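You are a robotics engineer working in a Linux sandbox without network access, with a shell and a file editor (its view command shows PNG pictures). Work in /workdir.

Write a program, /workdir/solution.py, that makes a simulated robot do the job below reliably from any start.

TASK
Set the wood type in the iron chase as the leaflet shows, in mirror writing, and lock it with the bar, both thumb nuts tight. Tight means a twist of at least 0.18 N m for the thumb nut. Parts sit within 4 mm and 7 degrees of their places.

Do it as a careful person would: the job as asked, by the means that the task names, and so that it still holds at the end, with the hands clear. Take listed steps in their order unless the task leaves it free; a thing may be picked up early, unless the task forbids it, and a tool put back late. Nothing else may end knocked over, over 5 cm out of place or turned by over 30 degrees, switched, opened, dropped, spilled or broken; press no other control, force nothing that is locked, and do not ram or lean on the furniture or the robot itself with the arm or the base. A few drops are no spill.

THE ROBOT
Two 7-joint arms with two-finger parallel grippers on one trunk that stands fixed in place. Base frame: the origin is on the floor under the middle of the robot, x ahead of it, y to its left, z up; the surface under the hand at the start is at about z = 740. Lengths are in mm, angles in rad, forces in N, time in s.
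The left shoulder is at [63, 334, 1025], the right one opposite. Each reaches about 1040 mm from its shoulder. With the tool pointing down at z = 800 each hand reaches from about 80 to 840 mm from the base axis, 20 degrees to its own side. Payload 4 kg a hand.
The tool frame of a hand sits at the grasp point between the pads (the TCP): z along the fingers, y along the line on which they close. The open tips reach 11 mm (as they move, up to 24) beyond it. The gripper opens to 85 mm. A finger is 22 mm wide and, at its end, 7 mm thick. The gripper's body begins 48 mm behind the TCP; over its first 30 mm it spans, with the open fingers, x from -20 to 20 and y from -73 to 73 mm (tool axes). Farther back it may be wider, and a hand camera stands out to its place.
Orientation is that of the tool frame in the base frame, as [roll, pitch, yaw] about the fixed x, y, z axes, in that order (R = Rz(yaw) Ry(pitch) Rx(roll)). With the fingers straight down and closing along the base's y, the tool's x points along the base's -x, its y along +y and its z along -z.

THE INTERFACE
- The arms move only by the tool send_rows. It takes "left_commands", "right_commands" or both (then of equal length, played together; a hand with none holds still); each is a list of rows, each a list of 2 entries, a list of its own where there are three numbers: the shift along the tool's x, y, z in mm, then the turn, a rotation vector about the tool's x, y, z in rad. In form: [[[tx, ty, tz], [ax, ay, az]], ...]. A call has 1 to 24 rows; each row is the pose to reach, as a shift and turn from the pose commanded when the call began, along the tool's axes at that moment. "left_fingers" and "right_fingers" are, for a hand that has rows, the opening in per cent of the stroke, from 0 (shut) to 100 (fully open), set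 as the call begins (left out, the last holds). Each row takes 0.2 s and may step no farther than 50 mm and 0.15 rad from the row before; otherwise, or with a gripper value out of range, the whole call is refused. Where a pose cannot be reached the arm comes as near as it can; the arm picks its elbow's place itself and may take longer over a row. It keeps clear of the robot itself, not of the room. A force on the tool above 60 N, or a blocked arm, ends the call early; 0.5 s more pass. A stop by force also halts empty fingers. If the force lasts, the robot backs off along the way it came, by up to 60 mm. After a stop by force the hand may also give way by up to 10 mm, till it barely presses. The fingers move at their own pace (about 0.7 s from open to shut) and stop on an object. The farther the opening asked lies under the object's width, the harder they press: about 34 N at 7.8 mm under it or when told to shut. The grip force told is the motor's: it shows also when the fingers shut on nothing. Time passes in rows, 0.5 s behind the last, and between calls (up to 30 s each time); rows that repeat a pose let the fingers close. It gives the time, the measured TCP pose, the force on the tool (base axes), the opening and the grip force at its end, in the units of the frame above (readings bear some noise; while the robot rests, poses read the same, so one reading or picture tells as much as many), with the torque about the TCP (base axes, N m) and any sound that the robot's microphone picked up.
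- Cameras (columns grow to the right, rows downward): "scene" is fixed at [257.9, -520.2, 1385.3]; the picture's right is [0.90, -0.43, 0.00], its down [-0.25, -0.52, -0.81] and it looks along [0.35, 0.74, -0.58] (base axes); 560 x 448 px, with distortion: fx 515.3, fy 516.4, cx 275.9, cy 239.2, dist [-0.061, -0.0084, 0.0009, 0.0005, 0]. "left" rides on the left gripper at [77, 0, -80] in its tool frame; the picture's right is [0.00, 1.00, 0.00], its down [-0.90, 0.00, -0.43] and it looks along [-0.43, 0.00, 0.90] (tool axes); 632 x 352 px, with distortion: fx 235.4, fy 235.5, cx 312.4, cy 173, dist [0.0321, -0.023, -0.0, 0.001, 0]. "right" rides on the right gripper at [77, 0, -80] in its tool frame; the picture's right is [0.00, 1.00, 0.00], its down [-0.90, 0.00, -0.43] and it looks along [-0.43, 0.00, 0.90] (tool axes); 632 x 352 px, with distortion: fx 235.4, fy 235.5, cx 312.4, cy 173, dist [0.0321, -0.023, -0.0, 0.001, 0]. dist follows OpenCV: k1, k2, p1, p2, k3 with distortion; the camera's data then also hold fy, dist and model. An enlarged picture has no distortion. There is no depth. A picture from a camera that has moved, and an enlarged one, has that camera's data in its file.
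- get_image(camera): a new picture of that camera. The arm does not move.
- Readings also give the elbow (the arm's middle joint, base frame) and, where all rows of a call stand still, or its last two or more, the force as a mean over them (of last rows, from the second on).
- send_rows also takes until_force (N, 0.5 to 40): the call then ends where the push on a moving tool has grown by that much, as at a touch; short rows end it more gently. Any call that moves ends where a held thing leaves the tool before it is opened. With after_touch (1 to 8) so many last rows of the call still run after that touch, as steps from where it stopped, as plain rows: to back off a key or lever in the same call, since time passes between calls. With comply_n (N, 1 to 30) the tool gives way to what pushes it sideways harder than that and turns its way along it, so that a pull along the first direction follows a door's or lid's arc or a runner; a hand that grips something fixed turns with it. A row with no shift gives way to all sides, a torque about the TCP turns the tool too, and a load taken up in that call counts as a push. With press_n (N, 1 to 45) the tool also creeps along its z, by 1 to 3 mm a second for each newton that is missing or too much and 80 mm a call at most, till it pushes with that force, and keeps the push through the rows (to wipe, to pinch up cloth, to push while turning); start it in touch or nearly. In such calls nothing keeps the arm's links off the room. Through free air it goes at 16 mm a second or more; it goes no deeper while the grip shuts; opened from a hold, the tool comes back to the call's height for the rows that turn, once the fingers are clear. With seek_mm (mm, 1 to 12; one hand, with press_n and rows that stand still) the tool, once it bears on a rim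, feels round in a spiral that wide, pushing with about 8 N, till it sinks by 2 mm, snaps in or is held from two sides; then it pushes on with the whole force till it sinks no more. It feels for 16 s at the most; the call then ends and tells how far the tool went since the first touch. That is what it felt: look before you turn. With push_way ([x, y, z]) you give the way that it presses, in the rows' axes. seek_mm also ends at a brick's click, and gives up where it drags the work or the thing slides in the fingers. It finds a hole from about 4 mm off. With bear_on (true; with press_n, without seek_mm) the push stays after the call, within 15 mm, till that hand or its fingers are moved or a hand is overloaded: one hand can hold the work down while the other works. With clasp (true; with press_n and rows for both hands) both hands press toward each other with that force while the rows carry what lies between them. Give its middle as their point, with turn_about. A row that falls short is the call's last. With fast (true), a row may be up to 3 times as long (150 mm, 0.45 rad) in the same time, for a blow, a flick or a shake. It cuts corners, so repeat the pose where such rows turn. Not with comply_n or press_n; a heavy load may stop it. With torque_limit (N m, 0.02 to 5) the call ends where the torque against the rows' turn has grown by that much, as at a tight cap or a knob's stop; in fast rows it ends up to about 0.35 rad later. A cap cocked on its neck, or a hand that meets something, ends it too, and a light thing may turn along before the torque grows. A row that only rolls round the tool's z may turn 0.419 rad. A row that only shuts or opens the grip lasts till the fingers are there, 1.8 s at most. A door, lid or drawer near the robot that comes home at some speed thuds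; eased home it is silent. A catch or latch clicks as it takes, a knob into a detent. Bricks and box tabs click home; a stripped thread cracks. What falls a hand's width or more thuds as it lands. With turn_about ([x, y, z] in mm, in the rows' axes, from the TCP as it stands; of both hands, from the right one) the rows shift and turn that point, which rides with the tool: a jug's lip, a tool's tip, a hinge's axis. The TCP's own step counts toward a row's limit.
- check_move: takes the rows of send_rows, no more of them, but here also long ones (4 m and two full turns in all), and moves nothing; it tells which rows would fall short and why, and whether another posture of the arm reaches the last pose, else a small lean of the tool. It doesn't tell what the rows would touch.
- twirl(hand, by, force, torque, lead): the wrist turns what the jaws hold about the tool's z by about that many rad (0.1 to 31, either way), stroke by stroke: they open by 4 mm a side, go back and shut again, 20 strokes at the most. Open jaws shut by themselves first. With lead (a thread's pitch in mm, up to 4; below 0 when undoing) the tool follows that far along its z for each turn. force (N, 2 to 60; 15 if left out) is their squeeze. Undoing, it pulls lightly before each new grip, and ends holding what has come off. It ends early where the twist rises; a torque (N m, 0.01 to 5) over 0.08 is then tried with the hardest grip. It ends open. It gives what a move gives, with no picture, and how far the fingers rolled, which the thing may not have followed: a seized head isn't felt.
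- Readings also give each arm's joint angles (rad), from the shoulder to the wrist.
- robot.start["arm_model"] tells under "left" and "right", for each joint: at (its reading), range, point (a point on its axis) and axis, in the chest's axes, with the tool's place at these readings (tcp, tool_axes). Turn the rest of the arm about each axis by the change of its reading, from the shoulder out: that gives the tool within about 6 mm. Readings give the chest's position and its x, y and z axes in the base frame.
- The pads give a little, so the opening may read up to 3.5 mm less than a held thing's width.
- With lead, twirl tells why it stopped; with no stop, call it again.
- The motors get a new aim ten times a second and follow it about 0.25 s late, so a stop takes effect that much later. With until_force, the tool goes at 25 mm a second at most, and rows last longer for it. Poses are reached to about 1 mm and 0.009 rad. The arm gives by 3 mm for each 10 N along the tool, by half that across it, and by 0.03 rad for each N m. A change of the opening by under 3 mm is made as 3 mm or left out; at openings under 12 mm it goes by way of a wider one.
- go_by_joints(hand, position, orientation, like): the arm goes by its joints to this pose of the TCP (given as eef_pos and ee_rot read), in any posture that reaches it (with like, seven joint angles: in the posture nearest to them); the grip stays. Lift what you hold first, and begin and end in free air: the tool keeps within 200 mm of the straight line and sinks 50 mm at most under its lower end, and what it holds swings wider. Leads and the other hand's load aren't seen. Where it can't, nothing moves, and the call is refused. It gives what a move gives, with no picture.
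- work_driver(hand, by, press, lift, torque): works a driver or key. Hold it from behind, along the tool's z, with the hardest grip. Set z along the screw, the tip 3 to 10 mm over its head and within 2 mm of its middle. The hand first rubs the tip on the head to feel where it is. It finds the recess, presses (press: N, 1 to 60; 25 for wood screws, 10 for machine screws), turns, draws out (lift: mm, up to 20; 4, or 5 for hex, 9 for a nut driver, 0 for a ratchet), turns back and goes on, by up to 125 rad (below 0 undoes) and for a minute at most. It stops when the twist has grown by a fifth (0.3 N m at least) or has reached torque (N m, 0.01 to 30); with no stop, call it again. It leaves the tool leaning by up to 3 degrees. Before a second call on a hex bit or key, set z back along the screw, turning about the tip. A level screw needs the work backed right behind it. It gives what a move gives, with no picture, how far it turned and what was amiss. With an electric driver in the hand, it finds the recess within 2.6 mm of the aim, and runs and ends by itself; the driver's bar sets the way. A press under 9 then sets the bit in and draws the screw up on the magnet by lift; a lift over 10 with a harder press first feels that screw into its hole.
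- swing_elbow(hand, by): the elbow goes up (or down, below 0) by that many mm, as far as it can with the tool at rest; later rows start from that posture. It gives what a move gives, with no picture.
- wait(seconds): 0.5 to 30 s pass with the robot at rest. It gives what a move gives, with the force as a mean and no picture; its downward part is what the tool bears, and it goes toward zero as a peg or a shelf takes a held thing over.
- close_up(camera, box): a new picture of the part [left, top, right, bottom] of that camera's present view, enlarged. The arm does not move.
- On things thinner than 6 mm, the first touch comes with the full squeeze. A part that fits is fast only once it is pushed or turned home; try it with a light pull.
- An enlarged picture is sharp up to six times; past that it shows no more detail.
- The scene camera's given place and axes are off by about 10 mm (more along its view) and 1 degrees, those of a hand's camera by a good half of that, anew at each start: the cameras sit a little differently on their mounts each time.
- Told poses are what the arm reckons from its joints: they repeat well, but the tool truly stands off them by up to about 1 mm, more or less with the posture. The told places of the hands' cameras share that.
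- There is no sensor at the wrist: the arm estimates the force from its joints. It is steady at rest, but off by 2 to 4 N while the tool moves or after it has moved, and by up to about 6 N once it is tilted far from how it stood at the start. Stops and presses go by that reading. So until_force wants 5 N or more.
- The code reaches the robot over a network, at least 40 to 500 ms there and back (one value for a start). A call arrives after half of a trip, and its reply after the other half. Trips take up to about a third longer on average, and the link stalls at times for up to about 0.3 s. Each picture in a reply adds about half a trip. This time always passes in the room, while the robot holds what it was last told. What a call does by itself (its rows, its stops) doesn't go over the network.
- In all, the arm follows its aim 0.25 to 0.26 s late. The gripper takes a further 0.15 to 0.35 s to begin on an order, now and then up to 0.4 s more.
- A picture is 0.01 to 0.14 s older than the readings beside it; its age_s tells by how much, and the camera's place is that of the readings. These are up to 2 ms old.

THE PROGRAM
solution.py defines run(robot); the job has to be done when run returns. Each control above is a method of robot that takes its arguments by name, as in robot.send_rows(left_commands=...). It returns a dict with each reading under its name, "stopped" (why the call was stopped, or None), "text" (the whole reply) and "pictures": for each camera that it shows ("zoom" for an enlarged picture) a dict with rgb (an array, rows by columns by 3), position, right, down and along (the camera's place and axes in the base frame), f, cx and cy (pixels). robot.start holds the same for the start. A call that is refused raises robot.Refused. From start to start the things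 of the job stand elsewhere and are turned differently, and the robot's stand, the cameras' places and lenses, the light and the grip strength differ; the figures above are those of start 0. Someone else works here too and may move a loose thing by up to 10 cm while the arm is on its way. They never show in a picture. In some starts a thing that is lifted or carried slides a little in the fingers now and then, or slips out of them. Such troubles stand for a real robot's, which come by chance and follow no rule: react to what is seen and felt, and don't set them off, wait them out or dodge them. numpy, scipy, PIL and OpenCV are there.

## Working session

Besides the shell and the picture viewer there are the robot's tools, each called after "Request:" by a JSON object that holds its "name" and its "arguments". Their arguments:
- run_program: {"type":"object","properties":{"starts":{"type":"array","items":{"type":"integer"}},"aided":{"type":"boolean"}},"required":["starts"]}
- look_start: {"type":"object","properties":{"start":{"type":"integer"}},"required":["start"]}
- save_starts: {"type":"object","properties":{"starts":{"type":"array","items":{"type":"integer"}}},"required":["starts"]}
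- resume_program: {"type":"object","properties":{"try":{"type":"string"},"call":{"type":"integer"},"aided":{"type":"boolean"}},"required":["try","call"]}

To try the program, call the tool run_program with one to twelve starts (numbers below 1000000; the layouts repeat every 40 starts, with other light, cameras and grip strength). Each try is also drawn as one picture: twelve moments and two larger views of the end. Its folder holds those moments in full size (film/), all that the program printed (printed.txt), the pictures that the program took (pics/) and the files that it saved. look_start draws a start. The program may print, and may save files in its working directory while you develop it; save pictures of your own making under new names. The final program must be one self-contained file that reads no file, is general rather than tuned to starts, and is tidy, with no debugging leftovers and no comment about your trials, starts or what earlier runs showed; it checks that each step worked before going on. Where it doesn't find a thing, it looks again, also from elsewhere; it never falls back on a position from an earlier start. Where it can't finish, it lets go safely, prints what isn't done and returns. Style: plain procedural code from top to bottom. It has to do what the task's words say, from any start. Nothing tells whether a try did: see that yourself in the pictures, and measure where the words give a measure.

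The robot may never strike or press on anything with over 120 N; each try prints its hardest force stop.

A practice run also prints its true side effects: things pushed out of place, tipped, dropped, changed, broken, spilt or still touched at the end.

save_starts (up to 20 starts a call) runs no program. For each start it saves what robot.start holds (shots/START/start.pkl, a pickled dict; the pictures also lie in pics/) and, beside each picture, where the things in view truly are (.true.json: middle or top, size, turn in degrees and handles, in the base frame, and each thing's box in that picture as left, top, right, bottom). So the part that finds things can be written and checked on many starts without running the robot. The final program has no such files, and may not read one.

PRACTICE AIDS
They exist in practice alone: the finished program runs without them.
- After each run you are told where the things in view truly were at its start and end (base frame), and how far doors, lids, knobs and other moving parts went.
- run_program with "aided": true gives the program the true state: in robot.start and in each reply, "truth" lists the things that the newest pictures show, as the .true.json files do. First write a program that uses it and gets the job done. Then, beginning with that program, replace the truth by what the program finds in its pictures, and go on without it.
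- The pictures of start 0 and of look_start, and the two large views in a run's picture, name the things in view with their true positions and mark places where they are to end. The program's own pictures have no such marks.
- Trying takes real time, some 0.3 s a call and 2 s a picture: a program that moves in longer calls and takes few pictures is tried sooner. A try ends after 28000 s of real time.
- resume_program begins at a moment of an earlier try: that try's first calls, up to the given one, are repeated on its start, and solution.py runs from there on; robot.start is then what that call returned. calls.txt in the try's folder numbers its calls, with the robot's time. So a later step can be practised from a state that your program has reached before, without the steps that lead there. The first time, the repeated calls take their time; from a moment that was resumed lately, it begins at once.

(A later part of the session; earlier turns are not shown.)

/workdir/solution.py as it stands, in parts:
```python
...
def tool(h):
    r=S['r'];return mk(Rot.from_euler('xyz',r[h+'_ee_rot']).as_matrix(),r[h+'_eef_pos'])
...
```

View /workdir/pics/m.png

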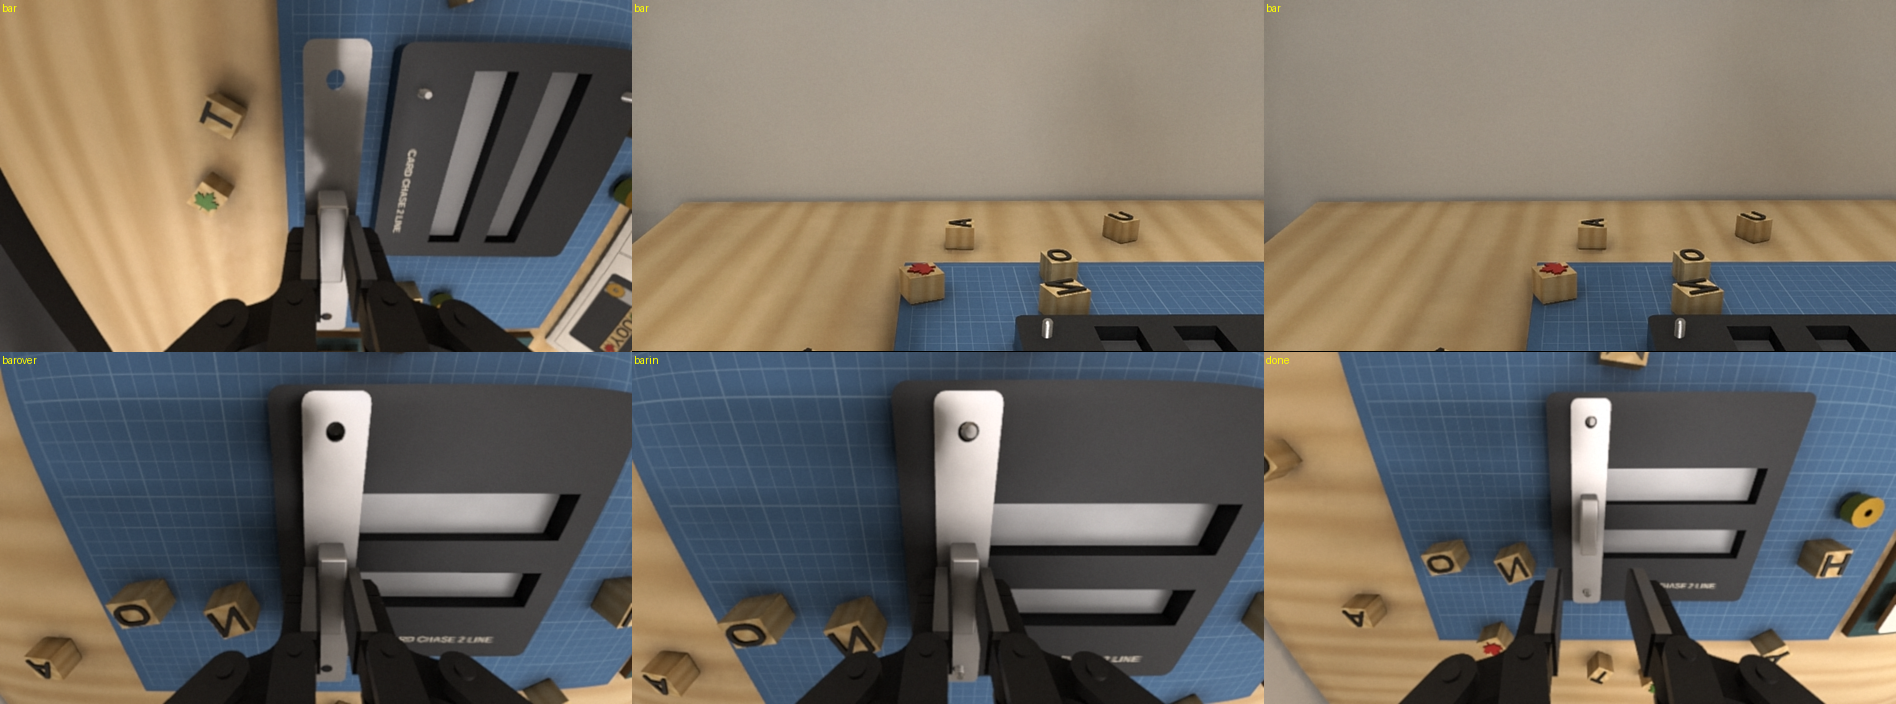

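Request:
{"name": "resume_program", "arguments": {"try": "runs/009_start0", "call": 51, "aided": true}}

```text
start 0: the program crashed; ended at 85 s after 8 calls; force stops 0; side effects: chase nut1 is still touched; picture: runs/010_start0/film.png
truly, at the start (base frame, mm): iron chase middle [633.0, 72.0, 763.0], turned -90.0 degrees; letter t block middle [430.0, 111.0, 752.0], turned 60.0 degrees; letter h block middle [591.0, -75.0, 761.0], turned -85.0 degrees; letter a block middle [522.0, 356.0, 752.0], turned 87.0 degrees; letter n block middle [588.0, 191.0, 761.0], turned 111.0 degrees; letter k block middle [742.0, 109.0, 761.0], turned -8.0 degrees; red leaf block middle [490.0, 223.0, 761.0], turned 112.0 degrees; letter y block middle [477.0, -70.0, 761.0], turned 42.0 degrees; letter o block middle [594.0, 250.0, 761.0], turned -170.0 degrees; letter u block middle [676.0, 373.0, 752.0], turned 27.0 degrees; green leaf block middle [409.0, 43.0, 752.0], turned -41.0 degrees; locking bar middle [505.0, 73.0, 763.0], turned 0.0 degrees; thumb nut middle [763.0, 50.0, 757.0], turned -36.0 degrees; thumb nut middle [635.0, -89.0, 757.0], turned -97.0 degrees; blue project board middle [623.0, 72.0, 744.0], turned -90.0 degrees; yellow leaf blotter middle [527.0, -263.0, 763.0], turned -90.0 degrees
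truly, at the end (base frame, mm): iron chase middle [633.0, 72.0, 763.0], turned -90.0 degrees; letter t block middle [430.0, 111.0, 752.0], turned 60.0 degrees; letter h block middle [591.0, -75.0, 761.0], turned -85.0 degrees; letter a block middle [522.0, 356.0, 752.0], turned 87.0 degrees; letter n block middle [588.0, 191.0, 761.0], turned 111.0 degrees; red leaf block middle [490.0, 223.0, 761.0], turned 112.0 degrees; letter y block middle [477.0, -70.0, 761.0], turned 42.0 degrees; letter o block middle [594.0, 250.0, 761.0], turned -170.0 degrees; green leaf block middle [409.0, 43.0, 752.0], turned -41.0 degrees; locking bar middle [633.0, 129.0, 772.0], turned -90.0 degrees; thumb nut middle [763.0, 50.0, 757.0], turned -36.0 degrees; thumb nut middle [686.0, -39.0, 827.0], turned -95.0 degrees; blue project board middle [623.0, 72.0, 744.0], turned -90.0 degrees; type leaflet middle [894.0, 27.0, 873.0], turned -90.0 degrees; felt pad middle [723.0, -263.0, 764.0], turned -90.0 degrees; press lid middle [625.0, -263.0, 767.0], turned -90.0 degrees
nut 82.9 [688.1, -37.8, 777.1] [ 0.1  0.2 -0.1 -2.  -1.6  0.2] F [1.5, 2.2, 0.1] M [-0.26, 0.37, -0.13] w 25.6 33.8  []
lift 84.7 [686.0, -37.5, 847.7]  F [1.8, 0.2, -2.6] M [-0.01, 0.44, -0.02] w 25.6 33.4  []
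Traceback (most recent call last):
  File "solution.py", line 102, in run
    J(h,sh(T,[0,0,50]));L(h,sh(T,[0,0,4]));rep('over',T=T);shot(h,tag='nutover')
    ~^^^^^^^^^^^^^^^^^^
  File "solution.py", line 76, in J
    r=gj(h,T);CMD[h]=T.copy();return r
  File "solution.py", line 57, in gj
    return call('go_by_joints',**k)
  File "solution.py", line 15, in call
    r=getattr(S['robot'],name)(**k)
Refused: it found no way there; nothing moved
```

```bash
cd /workdir; cat > dev/p1.py <<'E'
"""Set THANK / YOU in mirror writing in the iron chase and lock it with the bar and nuts.

Lengths are in mm, angles in rad, poses are 4 x 4 matrices in the base frame.
"""
from types import SimpleNamespace as Record

import cv2
import numpy as np
from scipy.spatial.transform import Rotation

DEG = np.pi / 180
X, Y, Z = np.eye(3)


class Unfinished(Exception):
    """The job cannot be carried on."""


# ---------------------------------------------------------------- poses

def unit(v):
    return v / np.maximum(np.linalg.norm(v, axis=-1, keepdims=True), 1e-9)


def wrap(angle):
    return (angle + np.pi) % (2 * np.pi) - np.pi


def turn(vector):
    """The pose that turns by this rotation vector."""
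    pose = np.eye(4)
    pose[:3, :3] = cv2.Rodrigues(np.asarray(vector, float))[0]
    return pose


def shift(vector):
    pose = np.eye(4)
    pose[:3, 3] = vector
    return pose


def inverse(pose):
    return np.linalg.inv(pose)


def apply(pose, points):
    return np.asarray(points) @ pose[:3, :3].T + pose[:3, 3]


def rotation_vector(pose):
    return Rotation.from_matrix(pose[:3, :3]).as_rotvec()


def heading(vector):
    return np.arctan2(vector[1], vector[0])


def direction(angle):
    return np.array([np.cos(angle), np.sin(angle), 0.0])


def swing(start, end):
    """The rotation vector of the shortest turn from one unit vector to another."""
    axis = np.cross(start, end)
    return unit(axis) * np.arctan2(np.linalg.norm(axis), start @ end)


def flat_pose(point, yaw):
    return shift(point) @ turn(Z * yaw)


def nudge(values):
    """A small change of pose; turns are given as the way they move a point 50 mm out."""
    return shift(values[:3]) @ turn(values[3:6] / 50)

E
cat > dev/p2.py <<'E'

# ---------------------------------------------------------------- the arms

UPPER_ARM, FOREARM, HAND_LENGTH = 420.8, 314.4, 309.5
REACH = 722                      # shoulder to wrist, with the elbow still a little bent
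WRIST_ROLL = 2.88
SHOULDER = {"left": np.array([60.0, 330, 1025]), "right": np.array([60.0, -330, 1025])}
JOINT_SIGNS = {"left": np.array([-1, 1, 1, 1, 1, 1, 1]), "right": np.array([1, 1, -1, 1, -1, 1, -1])}
FINGERS_DOWN = turn(Y * np.pi)
STROKE = 85.0


def joint_angles(hand, tool):
    """The joint angles for a tool pose, elbow up, or None where that is out of range."""
    arm = tool[:3, 3] - HAND_LENGTH * tool[:3, 2] - SHOULDER[hand]
    span = np.linalg.norm(arm)
    if not 260 < span < REACH:
        return None
    elbow = np.arccos((span ** 2 - UPPER_ARM ** 2 - FOREARM ** 2) / (2 * UPPER_ARM * FOREARM))
    lean = np.arccos(arm[2] / span) - np.arctan2(FOREARM * np.sin(elbow), UPPER_ARM + FOREARM * np.cos(elbow))
    rest = (turn(Z * heading(arm)) @ turn(Y * (lean + elbow))).T @ tool
    wrist = [np.arctan2(rest[1, 2], rest[0, 2]), np.arccos(rest[2, 2]), np.arctan2(-rest[2, 1], rest[2, 0])]
    if abs(wrist[0]) > 1.3 or not 0.25 < wrist[1] < 1.95 or abs(wrist[2]) > WRIST_ROLL:
        return None
    return JOINT_SIGNS[hand] * np.array([heading(arm), lean, 0, elbow] + wrist)


def reachable(hand, tool):
    return joint_angles(hand, tool) is not None


def command(cell, control, **arguments):
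    cell.reading = getattr(cell.robot, control)(**arguments)
    return cell.reading


def tool_pose(cell, hand):
    pose = shift(cell.reading[hand + "_eef_pos"])
    pose[:3, :3] = Rotation.from_euler("xyz", cell.reading[hand + "_ee_rot"]).as_matrix()
    return pose


def opening(cell, hand):
    return cell.reading[hand + "_gripper_width"]


def follow(cell, hand, poses, **options):
    """Send the tool through poses. Tells why it stopped early, or None."""
    for first in range(0, len(poses), 20):
        leg, start = poses[first:first + 20], cell.aim[hand]
        steps = [inverse(start) @ pose for pose in leg]
        rows = [[step[:3, 3].tolist(), rotation_vector(step).tolist()] for step in steps]
        stopped = command(cell, "send_rows", **{hand + "_commands": rows}, **options)["stopped"]
        if stopped or "press_n" in options:
            cell.aim[hand] = tool_pose(cell, hand)
            return stopped
        cell.aim[hand] = leg[-1]
    return None


def line(start, end, step):
    """Poses along the straight way from start to end."""
    way, spin = end[:3, 3] - start[:3, 3], rotation_vector(inverse(start) @ end)
    count = int(max(np.linalg.norm(way) / step, np.linalg.norm(spin) / 0.12)) + 1
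    return [shift(way * share) @ start @ turn(spin * share) for share in np.arange(1, count + 1) / count]


def move(cell, hand, pose, step=25, **options):
    return follow(cell, hand, line(cell.aim[hand], pose, step), **options)


def move_by(cell, hand, way, step=25, **options):
    return move(cell, hand, shift(way) @ cell.aim[hand], step, **options)


def sweep(cell, hand, start, end):
    """Poses from start to end that turn the hand the way round that the wrist allows."""
    tilts = [swing(-Z, pose[:3, 2]) for pose in (start, end)]
    yaws = [heading(-(turn(-tilt) @ pose)[:3, 0]) for tilt, pose in zip(tilts, (start, end))]
    joints = JOINT_SIGNS[hand] * (joint_angles(hand, end) - cell.reading[hand + "_joint angles"])
    expected = joints[0] + joints[2] + joints[4] * 0.3 - joints[6]
    spin = expected + wrap(yaws[1] - yaws[0] - expected)
    way, lean = end[:3, 3] - start[:3, 3], tilts[1] - tilts[0]
    count = int(max(np.linalg.norm(way) / 40, (abs(spin) + np.linalg.norm(lean)) / 0.14)) + 1
    return [shift(start[:3, 3] + way * share) @ turn(tilts[0] + lean * share)
            @ turn(Z * (yaws[0] + spin * share)) @ FINGERS_DOWN for share in np.arange(1, count + 1) / count]


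def set_fingers(cell, hand, width):
    follow(cell, hand, [cell.aim[hand]], **{hand + "_fingers": float(np.clip(width / STROKE * 100, 0, 100))})


def reset_posture(cell, hand):
    """Put the elbow back up and the tool exactly on its aim."""
    pose = cell.aim[hand]
    joints = joint_angles(hand, pose)
    if joints is None:
        return
    try:
        command(cell, "go_by_joints", hand=hand, position=pose[:3, 3].tolist(), like=joints.tolist(),
                orientation=Rotation.from_matrix(pose[:3, :3]).as_euler("xyz").tolist())
    except cell.robot.Refused:
        pass

E
cat > dev/dbg.py <<'E'

import pickle, time as _time
np.set_printoptions(precision=2,suppress=True,linewidth=200)
def down(p,yaw=0,pitch=0): return flat_pose(p,yaw*DEG)@FINGERS_DOWN@turn(Y*pitch*DEG)
def rep(c,tag,h='left',T=None):
    r=c.reading;M=tool_pose(c,h)
    e='' if T is None else np.round(np.r_[M[:3,3]-T[:3,3],rotation_vector(M@inverse(T))*1000],1)
    print(tag,r['time'],r[h+'_eef_pos'],e,'F',r[h+'_wrist_force'],'M',r[h+'_moment'],'w',r[h+'_gripper_width'],r[h+'_finger_force'],r['stopped'] or '',[l for l in r['text'].split('\n') if l.split(':')[0] not in r or 'sound' in l])
def tr(c,name):
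    r=c.robot.get_image(camera='scene');t=r['truth'];t=t['things'] if isinstance(t,dict) else t
    return [x for x in t if name in x['name']]
def mkcell(robot):
    c=Record(robot=robot,reading=robot.start);c.aim={h:tool_pose(c,h) for h in SHOULDER};return c
E
cat dev/p1.py dev/p2.py dev/dbg.py > solution.py; cat >> solution.py <<'E'
def run(robot):
    c=mkcell(robot);h='left'
    C=flat_pose([632.95,74.5,767],-np.pi/2)
    print(c.reading['left_joint angles'],joint_angles(h,c.aim[h]))
    T=down(apply(C,[-55.5,-68,11+5+23.2]),-180)
    follow(c,h,sweep(c,h,c.aim[h],shift([0,0,40])@T));rep(c,'over',T=T);print(c.reading['left_joint angles'])
    reset_posture(c,h);rep(c,'reset',T=T);print(c.reading['left_joint angles'])
    move(c,h,shift([0,0,4])@T);rep(c,'over',T=T);robot.get_image(camera=h)
    move(c,h,shift([0,0,-8])@T,1,until_force=6);rep(c,'in',T=T)
    for i in range(4):
        command(c,'twirl',hand=h,by=12,lead=1,torque=0.25);rep(c,'twirl',T=T);print([(t['centre'],t['yaw'],t['foot_top_z']) for t in tr(c,'nut')])
    c.aim[h]=tool_pose(c,h);move_by(c,h,[0,0,70]);robot.get_image(camera=h)
E
```

```text
(no output)
```

Request:
{"name": "resume_program", "arguments": {"try": "runs/010_start0", "call": 58, "aided": true}}

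```text
start 0: the program ran to its end; ended at 273 s after 15 calls; force stops 0; side effects: none; picture: runs/011_start0/film.png
truly, at the start (base frame, mm): iron chase middle [633.0, 72.0, 763.0], turned -90.0 degrees; letter t block middle [430.0, 111.0, 752.0], turned 60.0 degrees; letter h block middle [591.0, -75.0, 761.0], turned -85.0 degrees; letter a block middle [522.0, 356.0, 752.0], turned 87.0 degrees; letter n block middle [588.0, 191.0, 761.0], turned 111.0 degrees; letter k block middle [742.0, 109.0, 761.0], turned -8.0 degrees; red leaf block middle [490.0, 223.0, 761.0], turned 112.0 degrees; letter y block middle [477.0, -70.0, 761.0], turned 42.0 degrees; letter o block middle [594.0, 250.0, 761.0], turned -170.0 degrees; letter u block middle [676.0, 373.0, 752.0], turned 27.0 degrees; green leaf block middle [409.0, 43.0, 752.0], turned -41.0 degrees; locking bar middle [505.0, 73.0, 763.0], turned 0.0 degrees; thumb nut middle [763.0, 50.0, 757.0], turned -36.0 degrees; thumb nut middle [635.0, -89.0, 757.0], turned -97.0 degrees; blue project board middle [623.0, 72.0, 744.0], turned -90.0 degrees; yellow leaf blotter middle [527.0, -263.0, 763.0], turned -90.0 degrees
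truly, at the end (base frame, mm): iron chase middle [633.0, 72.0, 763.0], turned -90.0 degrees; letter t block middle [430.0, 111.0, 752.0], turned 60.0 degrees; letter a block middle [522.0, 356.0, 752.0], turned 87.0 degrees; letter n block middle [587.0, 191.0, 761.0], turned 111.0 degrees; letter k block middle [742.0, 109.0, 761.0], turned -8.0 degrees; red leaf block middle [490.0, 223.0, 761.0], turned 112.0 degrees; letter y block middle [477.0, -70.0, 761.0], turned 42.0 degrees; letter o block middle [594.0, 250.0, 761.0], turned -170.0 degrees; letter u block middle [676.0, 373.0, 752.0], turned 27.0 degrees; green leaf block middle [409.0, 43.0, 752.0], turned -41.0 degrees; locking bar middle [633.0, 129.0, 772.0], turned -90.0 degrees; thumb nut middle [565.0, 128.0, 780.0], turned 57.0 degrees; blue project board middle [623.0, 72.0, 744.0], turned -90.0 degrees; type leaflet middle [894.0, 27.0, 873.0], turned -90.0 degrees; steel washer middle [530.0, -449.0, 760.0], turned -90.0 degrees; steel washer middle [530.0, -501.0, 760.0], turned -90.0 degrees
[0.545, 1.368, 0.883, 0.03, -0.876, 1.747, -2.093] None
over 88.0 [567.0, 129.3, 847.5] [ 2.  -0.7 41.3  1.6  6.   2. ] F [2.7, 1.8, -0.3] M [-0.34, 0.42, -0.08] w 25.6 33.0  []
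[0.703, 0.803, 0.593, 1.431, -0.478, 1.061, -0.014]
reset 90.3 [564.9, 130.5, 846.5] [-0.1  0.5 40.3  0.6  2.  -0. ] F [0.3, 1.6, -1.2] M [-0.3, 0.05, 0.02] w 25.6 33.6  []
[0.374, 0.744, 0.002, 1.431, -0.003, 0.969, -0.372]
over 91.4 [565.0, 130.4, 810.2] [ 0.   0.4  4.  -0.6  2.   0. ] F [0.2, 0.7, 1.3] M [-0.08, 0.09, 0.05] w 25.6 33.9  []
in 93.4 [565.8, 129.4, 806.2] [ 0.8 -0.6  0.  -5.6 -2.  -0. ] F [2.0, 2.1, 0.2] M [-0.37, 0.29, 0.07] w 23.7 33.5 stopped in row 6 (left hand): the force on the tool changed by as much as was asked; the commanded pose now lies on the row's line, as far along as the tool got []
twirl 141.4 [565.4, 129.0, 804.4] [    0.4    -1.     -1.8   -11.1     4.6 -2574. ] F [1.9, 2.4, -0.8] M [-0.45, 0.27, 0.03] w 36.0 0.2  []
[([565.0, 128.0, 783.0], -170.0, [775.0, 791.0]), ([530.0, -392.0, 758.0], 0.0, [749.0, 768.0])]
twirl 198.7 [565.4, 129.0, 802.5] [    0.4    -1.     -3.7   -10.     15.6 -2003. ] F [2.3, 1.2, -0.2] M [-0.12, 0.34, 0.01] w 36.0 0.1  []
[([565.0, 128.0, 781.0], -137.0, [773.0, 789.0]), ([530.0, -392.0, 758.0], 0.0, [749.0, 768.0])]
twirl 259.8 [565.5, 129.1, 801.6] [   0.5   -0.9   -4.6   -6.6    6.7 -913. ] F [0.0, 2.5, 0.9] M [-0.23, -0.01, 0.0] w 36.0 0.1 the twist at the wrist rose to the torque asked for []
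[([565.0, 128.0, 780.0], 60.0, [772.0, 788.0]), ([530.0, -392.0, 758.0], 0.0, [749.0, 768.0])]
twirl 271.4 [565.7, 129.0, 801.6] [   0.8   -1.    -4.6   -0.9    6.3 -962. ] F [1.8, 2.4, 0.1] M [-0.27, 0.31, -0.02] w 36.0 0.0 the twist at the wrist rose to the torque asked for []
[([565.0, 128.0, 780.0], 57.0, [772.0, 788.0]), ([530.0, -392.0, 758.0], 0.0, [749.0, 768.0])]
```

```bash
cd /workdir; tail -8 runs/011_start0/calls.txt; cat dev/p1.py dev/p2.py dev/dbg.py > solution.py; cat >> solution.py <<'E'
def run(robot):
    c=mkcell(robot);h='left'
    for tq in(0.25,0.3,0.35,0.45,0.6,0.8,1.2):
        r=command(c,'twirl',hand=h,by=2,lead=1,torque=tq);rep(c,f'twirl{tq}');print([(t['centre'],t['yaw']) for t in tr(c,'thumb nut')+tr(c,'chase')])
    print(r['text'][-400:])
E
```

```text
66 198.7 s twirl
67 198.8 s get_image
68 259.8 s twirl
69 259.9 s get_image
70 271.4 s twirl
71 271.6 s get_image
72 272.8 s send_rows
73 272.9 s get_image
```

Request:
{"name": "resume_program", "arguments": {"try": "runs/011_start0", "call": 69, "aided": true}}

```text
start 0: the program ran to its end; ended at 373 s after 21 calls; force stops 0; side effects: none; picture: runs/012_start0/film.png
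truly, at the start (base frame, mm): iron chase middle [633.0, 72.0, 763.0], turned -90.0 degrees; letter t block middle [430.0, 111.0, 752.0], turned 60.0 degrees; letter h block middle [591.0, -75.0, 761.0], turned -85.0 degrees; letter a block middle [522.0, 356.0, 752.0], turned 87.0 degrees; letter n block middle [588.0, 191.0, 761.0], turned 111.0 degrees; letter k block middle [742.0, 109.0, 761.0], turned -8.0 degrees; red leaf block middle [490.0, 223.0, 761.0], turned 112.0 degrees; letter y block middle [477.0, -70.0, 761.0], turned 42.0 degrees; letter o block middle [594.0, 250.0, 761.0], turned -170.0 degrees; letter u block middle [676.0, 373.0, 752.0], turned 27.0 degrees; green leaf block middle [409.0, 43.0, 752.0], turned -41.0 degrees; locking bar middle [505.0, 73.0, 763.0], turned 0.0 degrees; thumb nut middle [763.0, 50.0, 757.0], turned -36.0 degrees; thumb nut middle [635.0, -89.0, 757.0], turned -97.0 degrees; blue project board middle [623.0, 72.0, 744.0], turned -90.0 degrees; yellow leaf blotter middle [527.0, -263.0, 763.0], turned -90.0 degrees
truly, at the end (base frame, mm): iron chase middle [633.0, 72.0, 763.0], turned -90.0 degrees; letter t block middle [430.0, 111.0, 752.0], turned 60.0 degrees; letter h block middle [591.0, -75.0, 761.0], turned -85.0 degrees; letter a block middle [522.0, 356.0, 752.0], turned 87.0 degrees; red leaf block middle [490.0, 223.0, 761.0], turned 112.0 degrees; letter y block middle [477.0, -70.0, 761.0], turned 42.0 degrees; letter o block middle [594.0, 250.0, 761.0], turned -170.0 degrees; green leaf block middle [409.0, 43.0, 752.0], turned -41.0 degrees; locking bar middle [633.0, 129.0, 772.0], turned -90.0 degrees; thumb nut middle [763.0, 50.0, 757.0], turned -36.0 degrees; thumb nut middle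 [565.0, 129.0, 780.0], turned 46.0 degrees; blue project board middle [623.0, 72.0, 744.0], turned -90.0 degrees; type leaflet middle [894.0, 27.0, 873.0], turned -90.0 degrees; steel washer middle [530.0, -449.0, 760.0], turned -90.0 degrees; steel washer middle [530.0, -501.0, 760.0], turned -90.0 degrees; wing nut middle [530.0, -392.0, 758.0], turned 0.0 degrees
twirl0.25 271.5 [565.5, 129.0, 801.8]  F [1.3, 2.9, -0.2] M [-0.31, 0.27, 0.01] w 36.0 0.0 the twist at the wrist rose to the torque asked for []
[([763.0, 50.0, 757.0], -36.0), ([565.0, 128.0, 780.0], 57.0), ([633.0, 72.0, 763.0], -90.0)]
twirl0.3 283.4 [565.5, 128.8, 801.9]  F [0.0, 1.8, 0.3] M [-0.31, 0.11, 0.11] w 36.0 0.1 the twist at the wrist rose to the torque asked for []
[([763.0, 50.0, 757.0], -36.0), ([565.0, 128.0, 780.0], 53.0), ([633.0, 72.0, 763.0], -90.0)]
twirl0.35 295.0 [565.5, 128.9, 801.9]  F [1.3, -0.4, 0.6] M [0.06, 0.28, -0.05] w 36.0 0.1 the twist at the wrist rose to the torque asked for []
[([763.0, 50.0, 757.0], -36.0), ([565.0, 128.0, 780.0], 51.0), ([633.0, 72.0, 763.0], -90.0)]
twirl0.45 303.9 [565.3, 129.2, 802.0]  F [0.9, 1.1, -1.4] M [-0.06, 0.2, -0.07] w 36.5 0.0  []
[([763.0, 50.0, 757.0], -36.0), ([565.0, 128.0, 780.0], 50.0), ([633.0, 72.0, 763.0], -90.0)]
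twirl0.6 327.3 [565.8, 129.3, 802.0]  F [0.2, -0.3, -0.8] M [0.09, 0.0, 0.05] w 38.4 0.0  []
[([763.0, 50.0, 757.0], -36.0), ([565.0, 128.0, 780.0], 49.0), ([633.0, 72.0, 763.0], -90.0)]
twirl0.8 357.8 [565.3, 129.4, 802.6]  F [0.9, 3.3, 0.0] M [-0.48, 0.14, -0.05] w 38.4 0.1  []
[([763.0, 50.0, 757.0], -36.0), ([565.0, 129.0, 780.0], 47.0), ([633.0, 72.0, 763.0], -90.0)]
twirl1.2 372.9 [565.2, 129.6, 802.7]  F [1.7, 2.3, -0.1] M [-0.41, 0.37, -0.11] w 37.1 0.0  []
[([763.0, 50.0, 757.0], -36.0), ([565.0, 129.0, 780.0], 46.0), ([633.0, 72.0, 763.0], -90.0)]
522]
right_wrist_force: [0.3, -1.6, 0.2]
right_mean force: [0.31, -1.61, 0.22]
right_moment: [0.35, 0.08, 0.01]
right_gripper_width: 85.1
right_finger_force: 0.1
right_joint angles: [-0.4, 0.024, -0.007, 1.822, 0.003, 1.292, 0.913]
right_elbow: [68.0, -338.8, 1445.0]
chest position: [-0.0, 0.1, 1024.8]
chest axes: [[1.0, 0.0, 0.0], [0.0, 1.0, 0.0], [0.0, 0.0, 1.0]]
fingers rolled: 2.007
strokes: 2
```

```bash
cd /workdir; cat dev/p1.py dev/p2.py dev/dbg.py > solution.py; cat >> solution.py <<'E'
def run(robot):
    c=mkcell(robot);h='left'
    C=flat_pose([632.95,74.5,767],-np.pi/2)
    # put the nut down on the board and take it again, tilted
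    T=down([530,0,777.4],-190)
    follow(c,h,sweep(c,h,c.aim[h],shift([0,0,60])@T));reset_posture(c,h);move(c,h,T);set_fingers(c,h,34);move_by(c,h,[0,0,30])
    n=min(tr(c,'thumb nut'),key=lambda t:t['centre'][0]);print(n)
    G=down([0,0,0],0,12)@shift([0,0,-23.2]);G=shift([0,0,6])@G     # tool in the frame of the nut's underside
    T=flat_pose([530,0,749],-200*DEG)@G
    move(c,h,shift([0,0,30])@T);move(c,h,T);set_fingers(c,h,0);rep(c,'grip');move_by(c,h,[0,0,70])
    S=apply(C,[-55.5,-68,11])+[0.4,-1,0]
    at=lambda a,dz:flat_pose(S+[0,0,dz],(-200+a)*DEG)@G
    follow(c,h,sweep(c,h,c.aim[h],at(45,30)));reset_posture(c,h);move(c,h,at(45,4));rep(c,'over',T=at(45,0))
    move(c,h,at(45,-4),1,until_force=6);rep(c,'touch',T=at(45,0))
    z=-0.7
    for k in range(30):
        st=follow(c,h,[at(a,z-(45-a)/360) for a in np.linspace(45,-45,12)[1:]],torque_limit=0.25);z=max(z-0.25,-6.3)
        rep(c,f's{k}',T=at(-45,0))
        if k%4==0 or st:print([(t['centre'],t['yaw']) for t in tr(c,'thumb nut') if t['centre'][2]>770])
        set_fingers(c,h,34);move(c,h,at(45,z),25);set_fingers(c,h,0)
        if k%4==0:rep(c,'   re',T=at(45,0))
    set_fingers(c,h,34);move_by(c,h,[0,0,70])
E
```

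```text
(no output)
```

Request:
{"name": "resume_program", "arguments": {"try": "runs/010_start0", "call": 58, "aided": true}}

```text
start 0: the program ran to its end; ended at 349 s after 150 calls; force stops 0; side effects: none; picture: runs/013_start0/film.png
truly, at the start (base frame, mm): iron chase middle [633.0, 72.0, 763.0], turned -90.0 degrees; letter t block middle [430.0, 111.0, 752.0], turned 60.0 degrees; letter h block middle [591.0, -75.0, 761.0], turned -85.0 degrees; letter a block middle [522.0, 356.0, 752.0], turned 87.0 degrees; letter n block middle [588.0, 191.0, 761.0], turned 111.0 degrees; letter k block middle [742.0, 109.0, 761.0], turned -8.0 degrees; red leaf block middle [490.0, 223.0, 761.0], turned 112.0 degrees; letter y block middle [477.0, -70.0, 761.0], turned 42.0 degrees; letter o block middle [594.0, 250.0, 761.0], turned -170.0 degrees; letter u block middle [676.0, 373.0, 752.0], turned 27.0 degrees; green leaf block middle [409.0, 43.0, 752.0], turned -41.0 degrees; locking bar middle [505.0, 73.0, 763.0], turned 0.0 degrees; thumb nut middle [763.0, 50.0, 757.0], turned -36.0 degrees; thumb nut middle [635.0, -89.0, 757.0], turned -97.0 degrees; blue project board middle [623.0, 72.0, 744.0], turned -90.0 degrees; yellow leaf blotter middle [527.0, -263.0, 763.0], turned -90.0 degrees
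truly, at the end (base frame, mm): iron chase middle [633.0, 72.0, 763.0], turned -90.0 degrees; letter t block middle [430.0, 111.0, 752.0], turned 60.0 degrees; letter h block middle [591.0, -75.0, 761.0], turned -85.0 degrees; letter a block middle [522.0, 356.0, 752.0], turned 87.0 degrees; letter n block middle [588.0, 191.0, 761.0], turned 111.0 degrees; red leaf block middle [490.0, 223.0, 761.0], turned 112.0 degrees; letter y block middle [478.0, -70.0, 761.0], turned 42.0 degrees; letter o block middle [594.0, 250.0, 761.0], turned -170.0 degrees; green leaf block middle [409.0, 43.0, 752.0], turned -41.0 degrees; locking bar middle [633.0, 128.0, 772.0], turned -90.0 degrees; thumb nut middle [763.0, 50.0, 757.0], turned -36.0 degrees; thumb nut middle [565.0, 128.0, 780.0], turned 118.0 degrees; blue project board middle [623.0, 72.0, 744.0], turned -90.0 degrees; steel washer middle [530.0, -449.0, 760.0], turned -90.0 degrees; type leaflet middle [894.0, 27.0, 873.0], turned -90.0 degrees; steel washer middle [530.0, -501.0, 760.0], turned -90.0 degrees
 [1.3, -1.1, -0.4] M [-0.26, 0.32, -0.05] w 23.7 33.5  []
s22 305.3 [561.1, 127.7, 801.1] [  -2.2   -5.7   -5.6    6.1   -1.1 1409.6] F [1.6, 2.1, 2.3] M [-0.01, 0.36, -0.18] w 23.7 33.3 stopped in row 3 (left hand): the torque grew by the amount asked; the commanded pose is now the measured one []
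[([565.0, 128.0, 780.0], 128.0)]
s23 310.3 [560.8, 128.2, 800.1] [  -2.5   -5.2   -6.6   -4.1   -4.7 1378.1] F [2.4, 1.2, 1.4] M [-0.01, 0.38, -0.3] w 23.7 34.3 stopped in row 3 (left hand): the torque grew by the amount asked; the commanded pose is now the measured one []
[([565.0, 128.0, 780.0], 126.0)]
s24 315.3 [560.4, 128.3, 800.6] [  -2.9   -5.1   -6.1    0.3    1.6 1321.4] F [1.0, 0.7, 1.8] M [0.07, 0.01, -0.33] w 23.7 33.7 stopped in row 4 (left hand): the torque grew by the amount asked; the commanded pose is now the measured one []
[([565.0, 128.0, 780.0], 123.0)]
   re 319.1 [561.1, 127.3, 800.6] [ 0.1  0.3 -6.1 -0.1  1.5 12.8] F [1.1, 3.1, 1.9] M [-0.23, 0.24, -0.04] w 25.3 33.7  []
s25 320.4 [560.6, 128.3, 800.5] [  -2.7   -5.1   -6.2    2.5   -3.3 1267.2] F [0.5, -0.7, -0.9] M [0.39, 0.14, -0.16] w 23.7 33.8 stopped in row 4 (left hand): the torque grew by the amount asked; the commanded pose is now the measured one []
[([565.0, 128.0, 780.0], 120.0)]
s26 325.6 [560.5, 128.8, 799.8] [  -2.8   -4.6   -6.9   -1.7    0.3 1218.1] F [1.0, 0.6, -0.6] M [0.19, 0.28, -0.09] w 23.7 33.4 stopped in row 4 (left hand): the torque grew by the amount asked; the commanded pose is now the measured one []
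[([565.0, 128.0, 780.0], 118.0)]
s27 330.8 [560.3, 128.5, 800.5] [  -3.    -4.9   -6.2    4.2   -4.3 1234.6] F [0.3, 2.9, 0.4] M [-0.23, -0.07, -0.16] w 23.7 33.6 stopped in row 3 (left hand): the torque grew by the amount asked; the commanded pose is now the measured one []
[([565.0, 128.0, 780.0], 118.0)]
s28 336.1 [560.8, 128.7, 799.9] [  -2.5   -4.7   -6.8   -0.7    2.2 1239.1] F [0.6, 1.1, -0.2] M [-0.02, 0.05, -0.16] w 23.7 34.1 stopped in row 3 (left hand): the torque grew by the amount asked; the commanded pose is now the measured one []
[([565.0, 128.0, 780.0], 118.0)]
   re 339.9 [561.1, 127.1, 800.5] [ 0.1  0.1 -6.2  1.6  0.2  5. ] F [1.6, 0.2, 1.8] M [0.2, 0.4, 0.14] w 25.6 33.6  []
s29 341.3 [561.2, 128.8, 800.1] [  -2.1   -4.6   -6.6    0.6   -2.3 1192.8] F [1.6, 2.9, 0.1] M [-0.27, 0.24, 0.06] w 24.0 33.6 stopped in row 5 (left hand): the torque grew by the amount asked; the commanded pose is now the measured one []
[([565.0, 128.0, 780.0], 118.0)]
```

```bash
cd /workdir; cut -c1-210 runs/013_start0/printed.txt | sed 's/stopped in row/ST/; s/(left hand)//' | head -24
```

```text
{'name': 'thumb nut', 'centre': [528.0, -1.0, 757.0], 'size': [26.0, 26.0, 16.0], 'yaw': 165.0, 'tilt': 0, 'foot_top_z': [749.0, 765.0]}
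grip 98.0 [525.4, 1.7, 777.4]  F [1.5, 1.4, 1.0] M [-0.14, 0.45, -0.14] w 25.6 33.7  []
over 103.8 [561.7, 127.1, 810.9] [ 0.7  0.1  4.2  2.9 -2.6 -3. ] F [0.8, 2.8, -0.3] M [-0.46, 0.32, -0.06] w 25.6 33.9  []
touch 105.7 [560.9, 127.1, 806.0] [-0.1  0.1 -0.7  2.9 -2.6 -3. ] F [2.1, -0.7, 2.0] M [0.29, 0.5, 0.07] w 24.0 33.5 ST 7 : the force on the tool changed by as much as was asked; the comm
s0 108.6 [563.3, 133.6, 805.7] [-0.   0.2 -1.  -2.9  2.5  5.7] F [-1.0, 1.6, -2.4] M [-0.14, 0.09, -0.16] w 23.7 33.7  []
[([565.0, 128.0, 785.0], 137.0)]
   re 114.8 [560.9, 127.1, 805.8] [-0.1  0.1 -0.9 -4.6  1.6  0.9] F [-0.3, 0.0, 0.1] M [0.17, 0.09, -0.03] w 23.7 34.1  []
s1 117.6 [563.2, 133.2, 805.5] [-0.1 -0.2 -1.2  0.6  2.   3.1] F [0.4, 3.4, 0.0] M [-0.13, -0.05, -0.05] w 23.7 34.0  []
s2 126.2 [563.1, 133.7, 804.9] [-0.2  0.3 -1.8 -0.2  3.8 -0.3] F [-3.1, 2.6, -0.8] M [-0.09, 0.03, -0.11] w 23.7 33.6  []
s3 135.3 [563.3, 133.3, 805.3] [-0.  -0.1 -1.4 -1.5  4.3  4.5] F [-0.3, 0.0, -2.1] M [-0.06, 0.04, -0.05] w 23.7 34.3  []
s4 144.7 [563.3, 133.0, 804.6] [-0.  -0.4 -2.1 -0.6  4.7  0.5] F [0.7, -1.0, -0.5] M [-0.01, 0.28, -0.1] w 23.7 33.9  []
[([565.0, 128.0, 784.0], 137.0)]
   re 151.1 [560.9, 127.1, 805.2] [-0.1  0.1 -1.5 -6.4  0.8  3.5] F [0.6, 0.8, -1.3] M [0.04, 0.01, 0.05] w 23.7 34.0  []
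s5 153.9 [563.4, 133.1, 804.8] [ 0.1 -0.3 -1.9 -2.3  6.   4.1] F [-0.8, 0.6, -1.1] M [-0.03, -0.04, -0.07] w 23.7 33.6  []
s6 162.5 [563.5, 132.9, 804.2] [ 0.2 -0.5 -2.5 -3.7  4.3 -1.7] F [-1.0, -2.4, -0.7] M [0.12, 0.02, -0.09] w 23.7 33.7  []
s7 171.5 [563.4, 132.8, 804.3] [ 0.1 -0.6 -2.4 -2.1  0.8  1.1] F [-1.4, -1.8, -1.1] M [0.14, -0.09, 0.03] w 23.7 33.6  []
s8 180.7 [563.4, 133.2, 804.2] [ 0.1 -0.2 -2.5 -1.2 -1.2  1.6] F [-0.9, -0.3, -0.3] M [-0.04, 0.09, -0.03] w 23.7 33.4  []
[([565.0, 128.0, 783.0], 137.0)]
   re 186.9 [561.2, 127.0, 804.4] [ 0.2  0.  -2.3 -4.6  1.6  2.9] F [0.6, 1.6, 0.7] M [0.04, 0.19, -0.05] w 23.7 33.5  []
s9 190.7 [563.3, 133.3, 803.9] [-0.  -0.1 -2.8 -5.5  3.4  3.3] F [0.2, 0.5, -0.6] M [-0.2, 0.37, -0.12] w 23.7 34.0  []
s10 200.1 [563.5, 133.0, 803.8] [ 0.2 -0.4 -2.9 -3.2  5.6  4.1] F [0.0, -1.5, -0.5] M [-0.12, 0.26, -0.1] w 23.7 33.4  []
s11 210.4 [563.3, 133.2, 803.4] [-0.  -0.2 -3.3 -0.2  3.8  4.7] F [0.1, -2.4, -1.0] M [-0.02, 0.22, -0.16] w 23.7 33.3  []
s12 217.5 [560.9, 127.9, 803.9] [  -2.4   -5.5   -2.8   -2.8    3.  1395.7] F [1.6, 3.2, 0.0] M [-0.24, 0.42, -0.09] w 23.7 33.8 ST 3 : the torque grew by the amount asked; the commanded 
[([565.0, 128.0, 782.0], -143.0)]
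```

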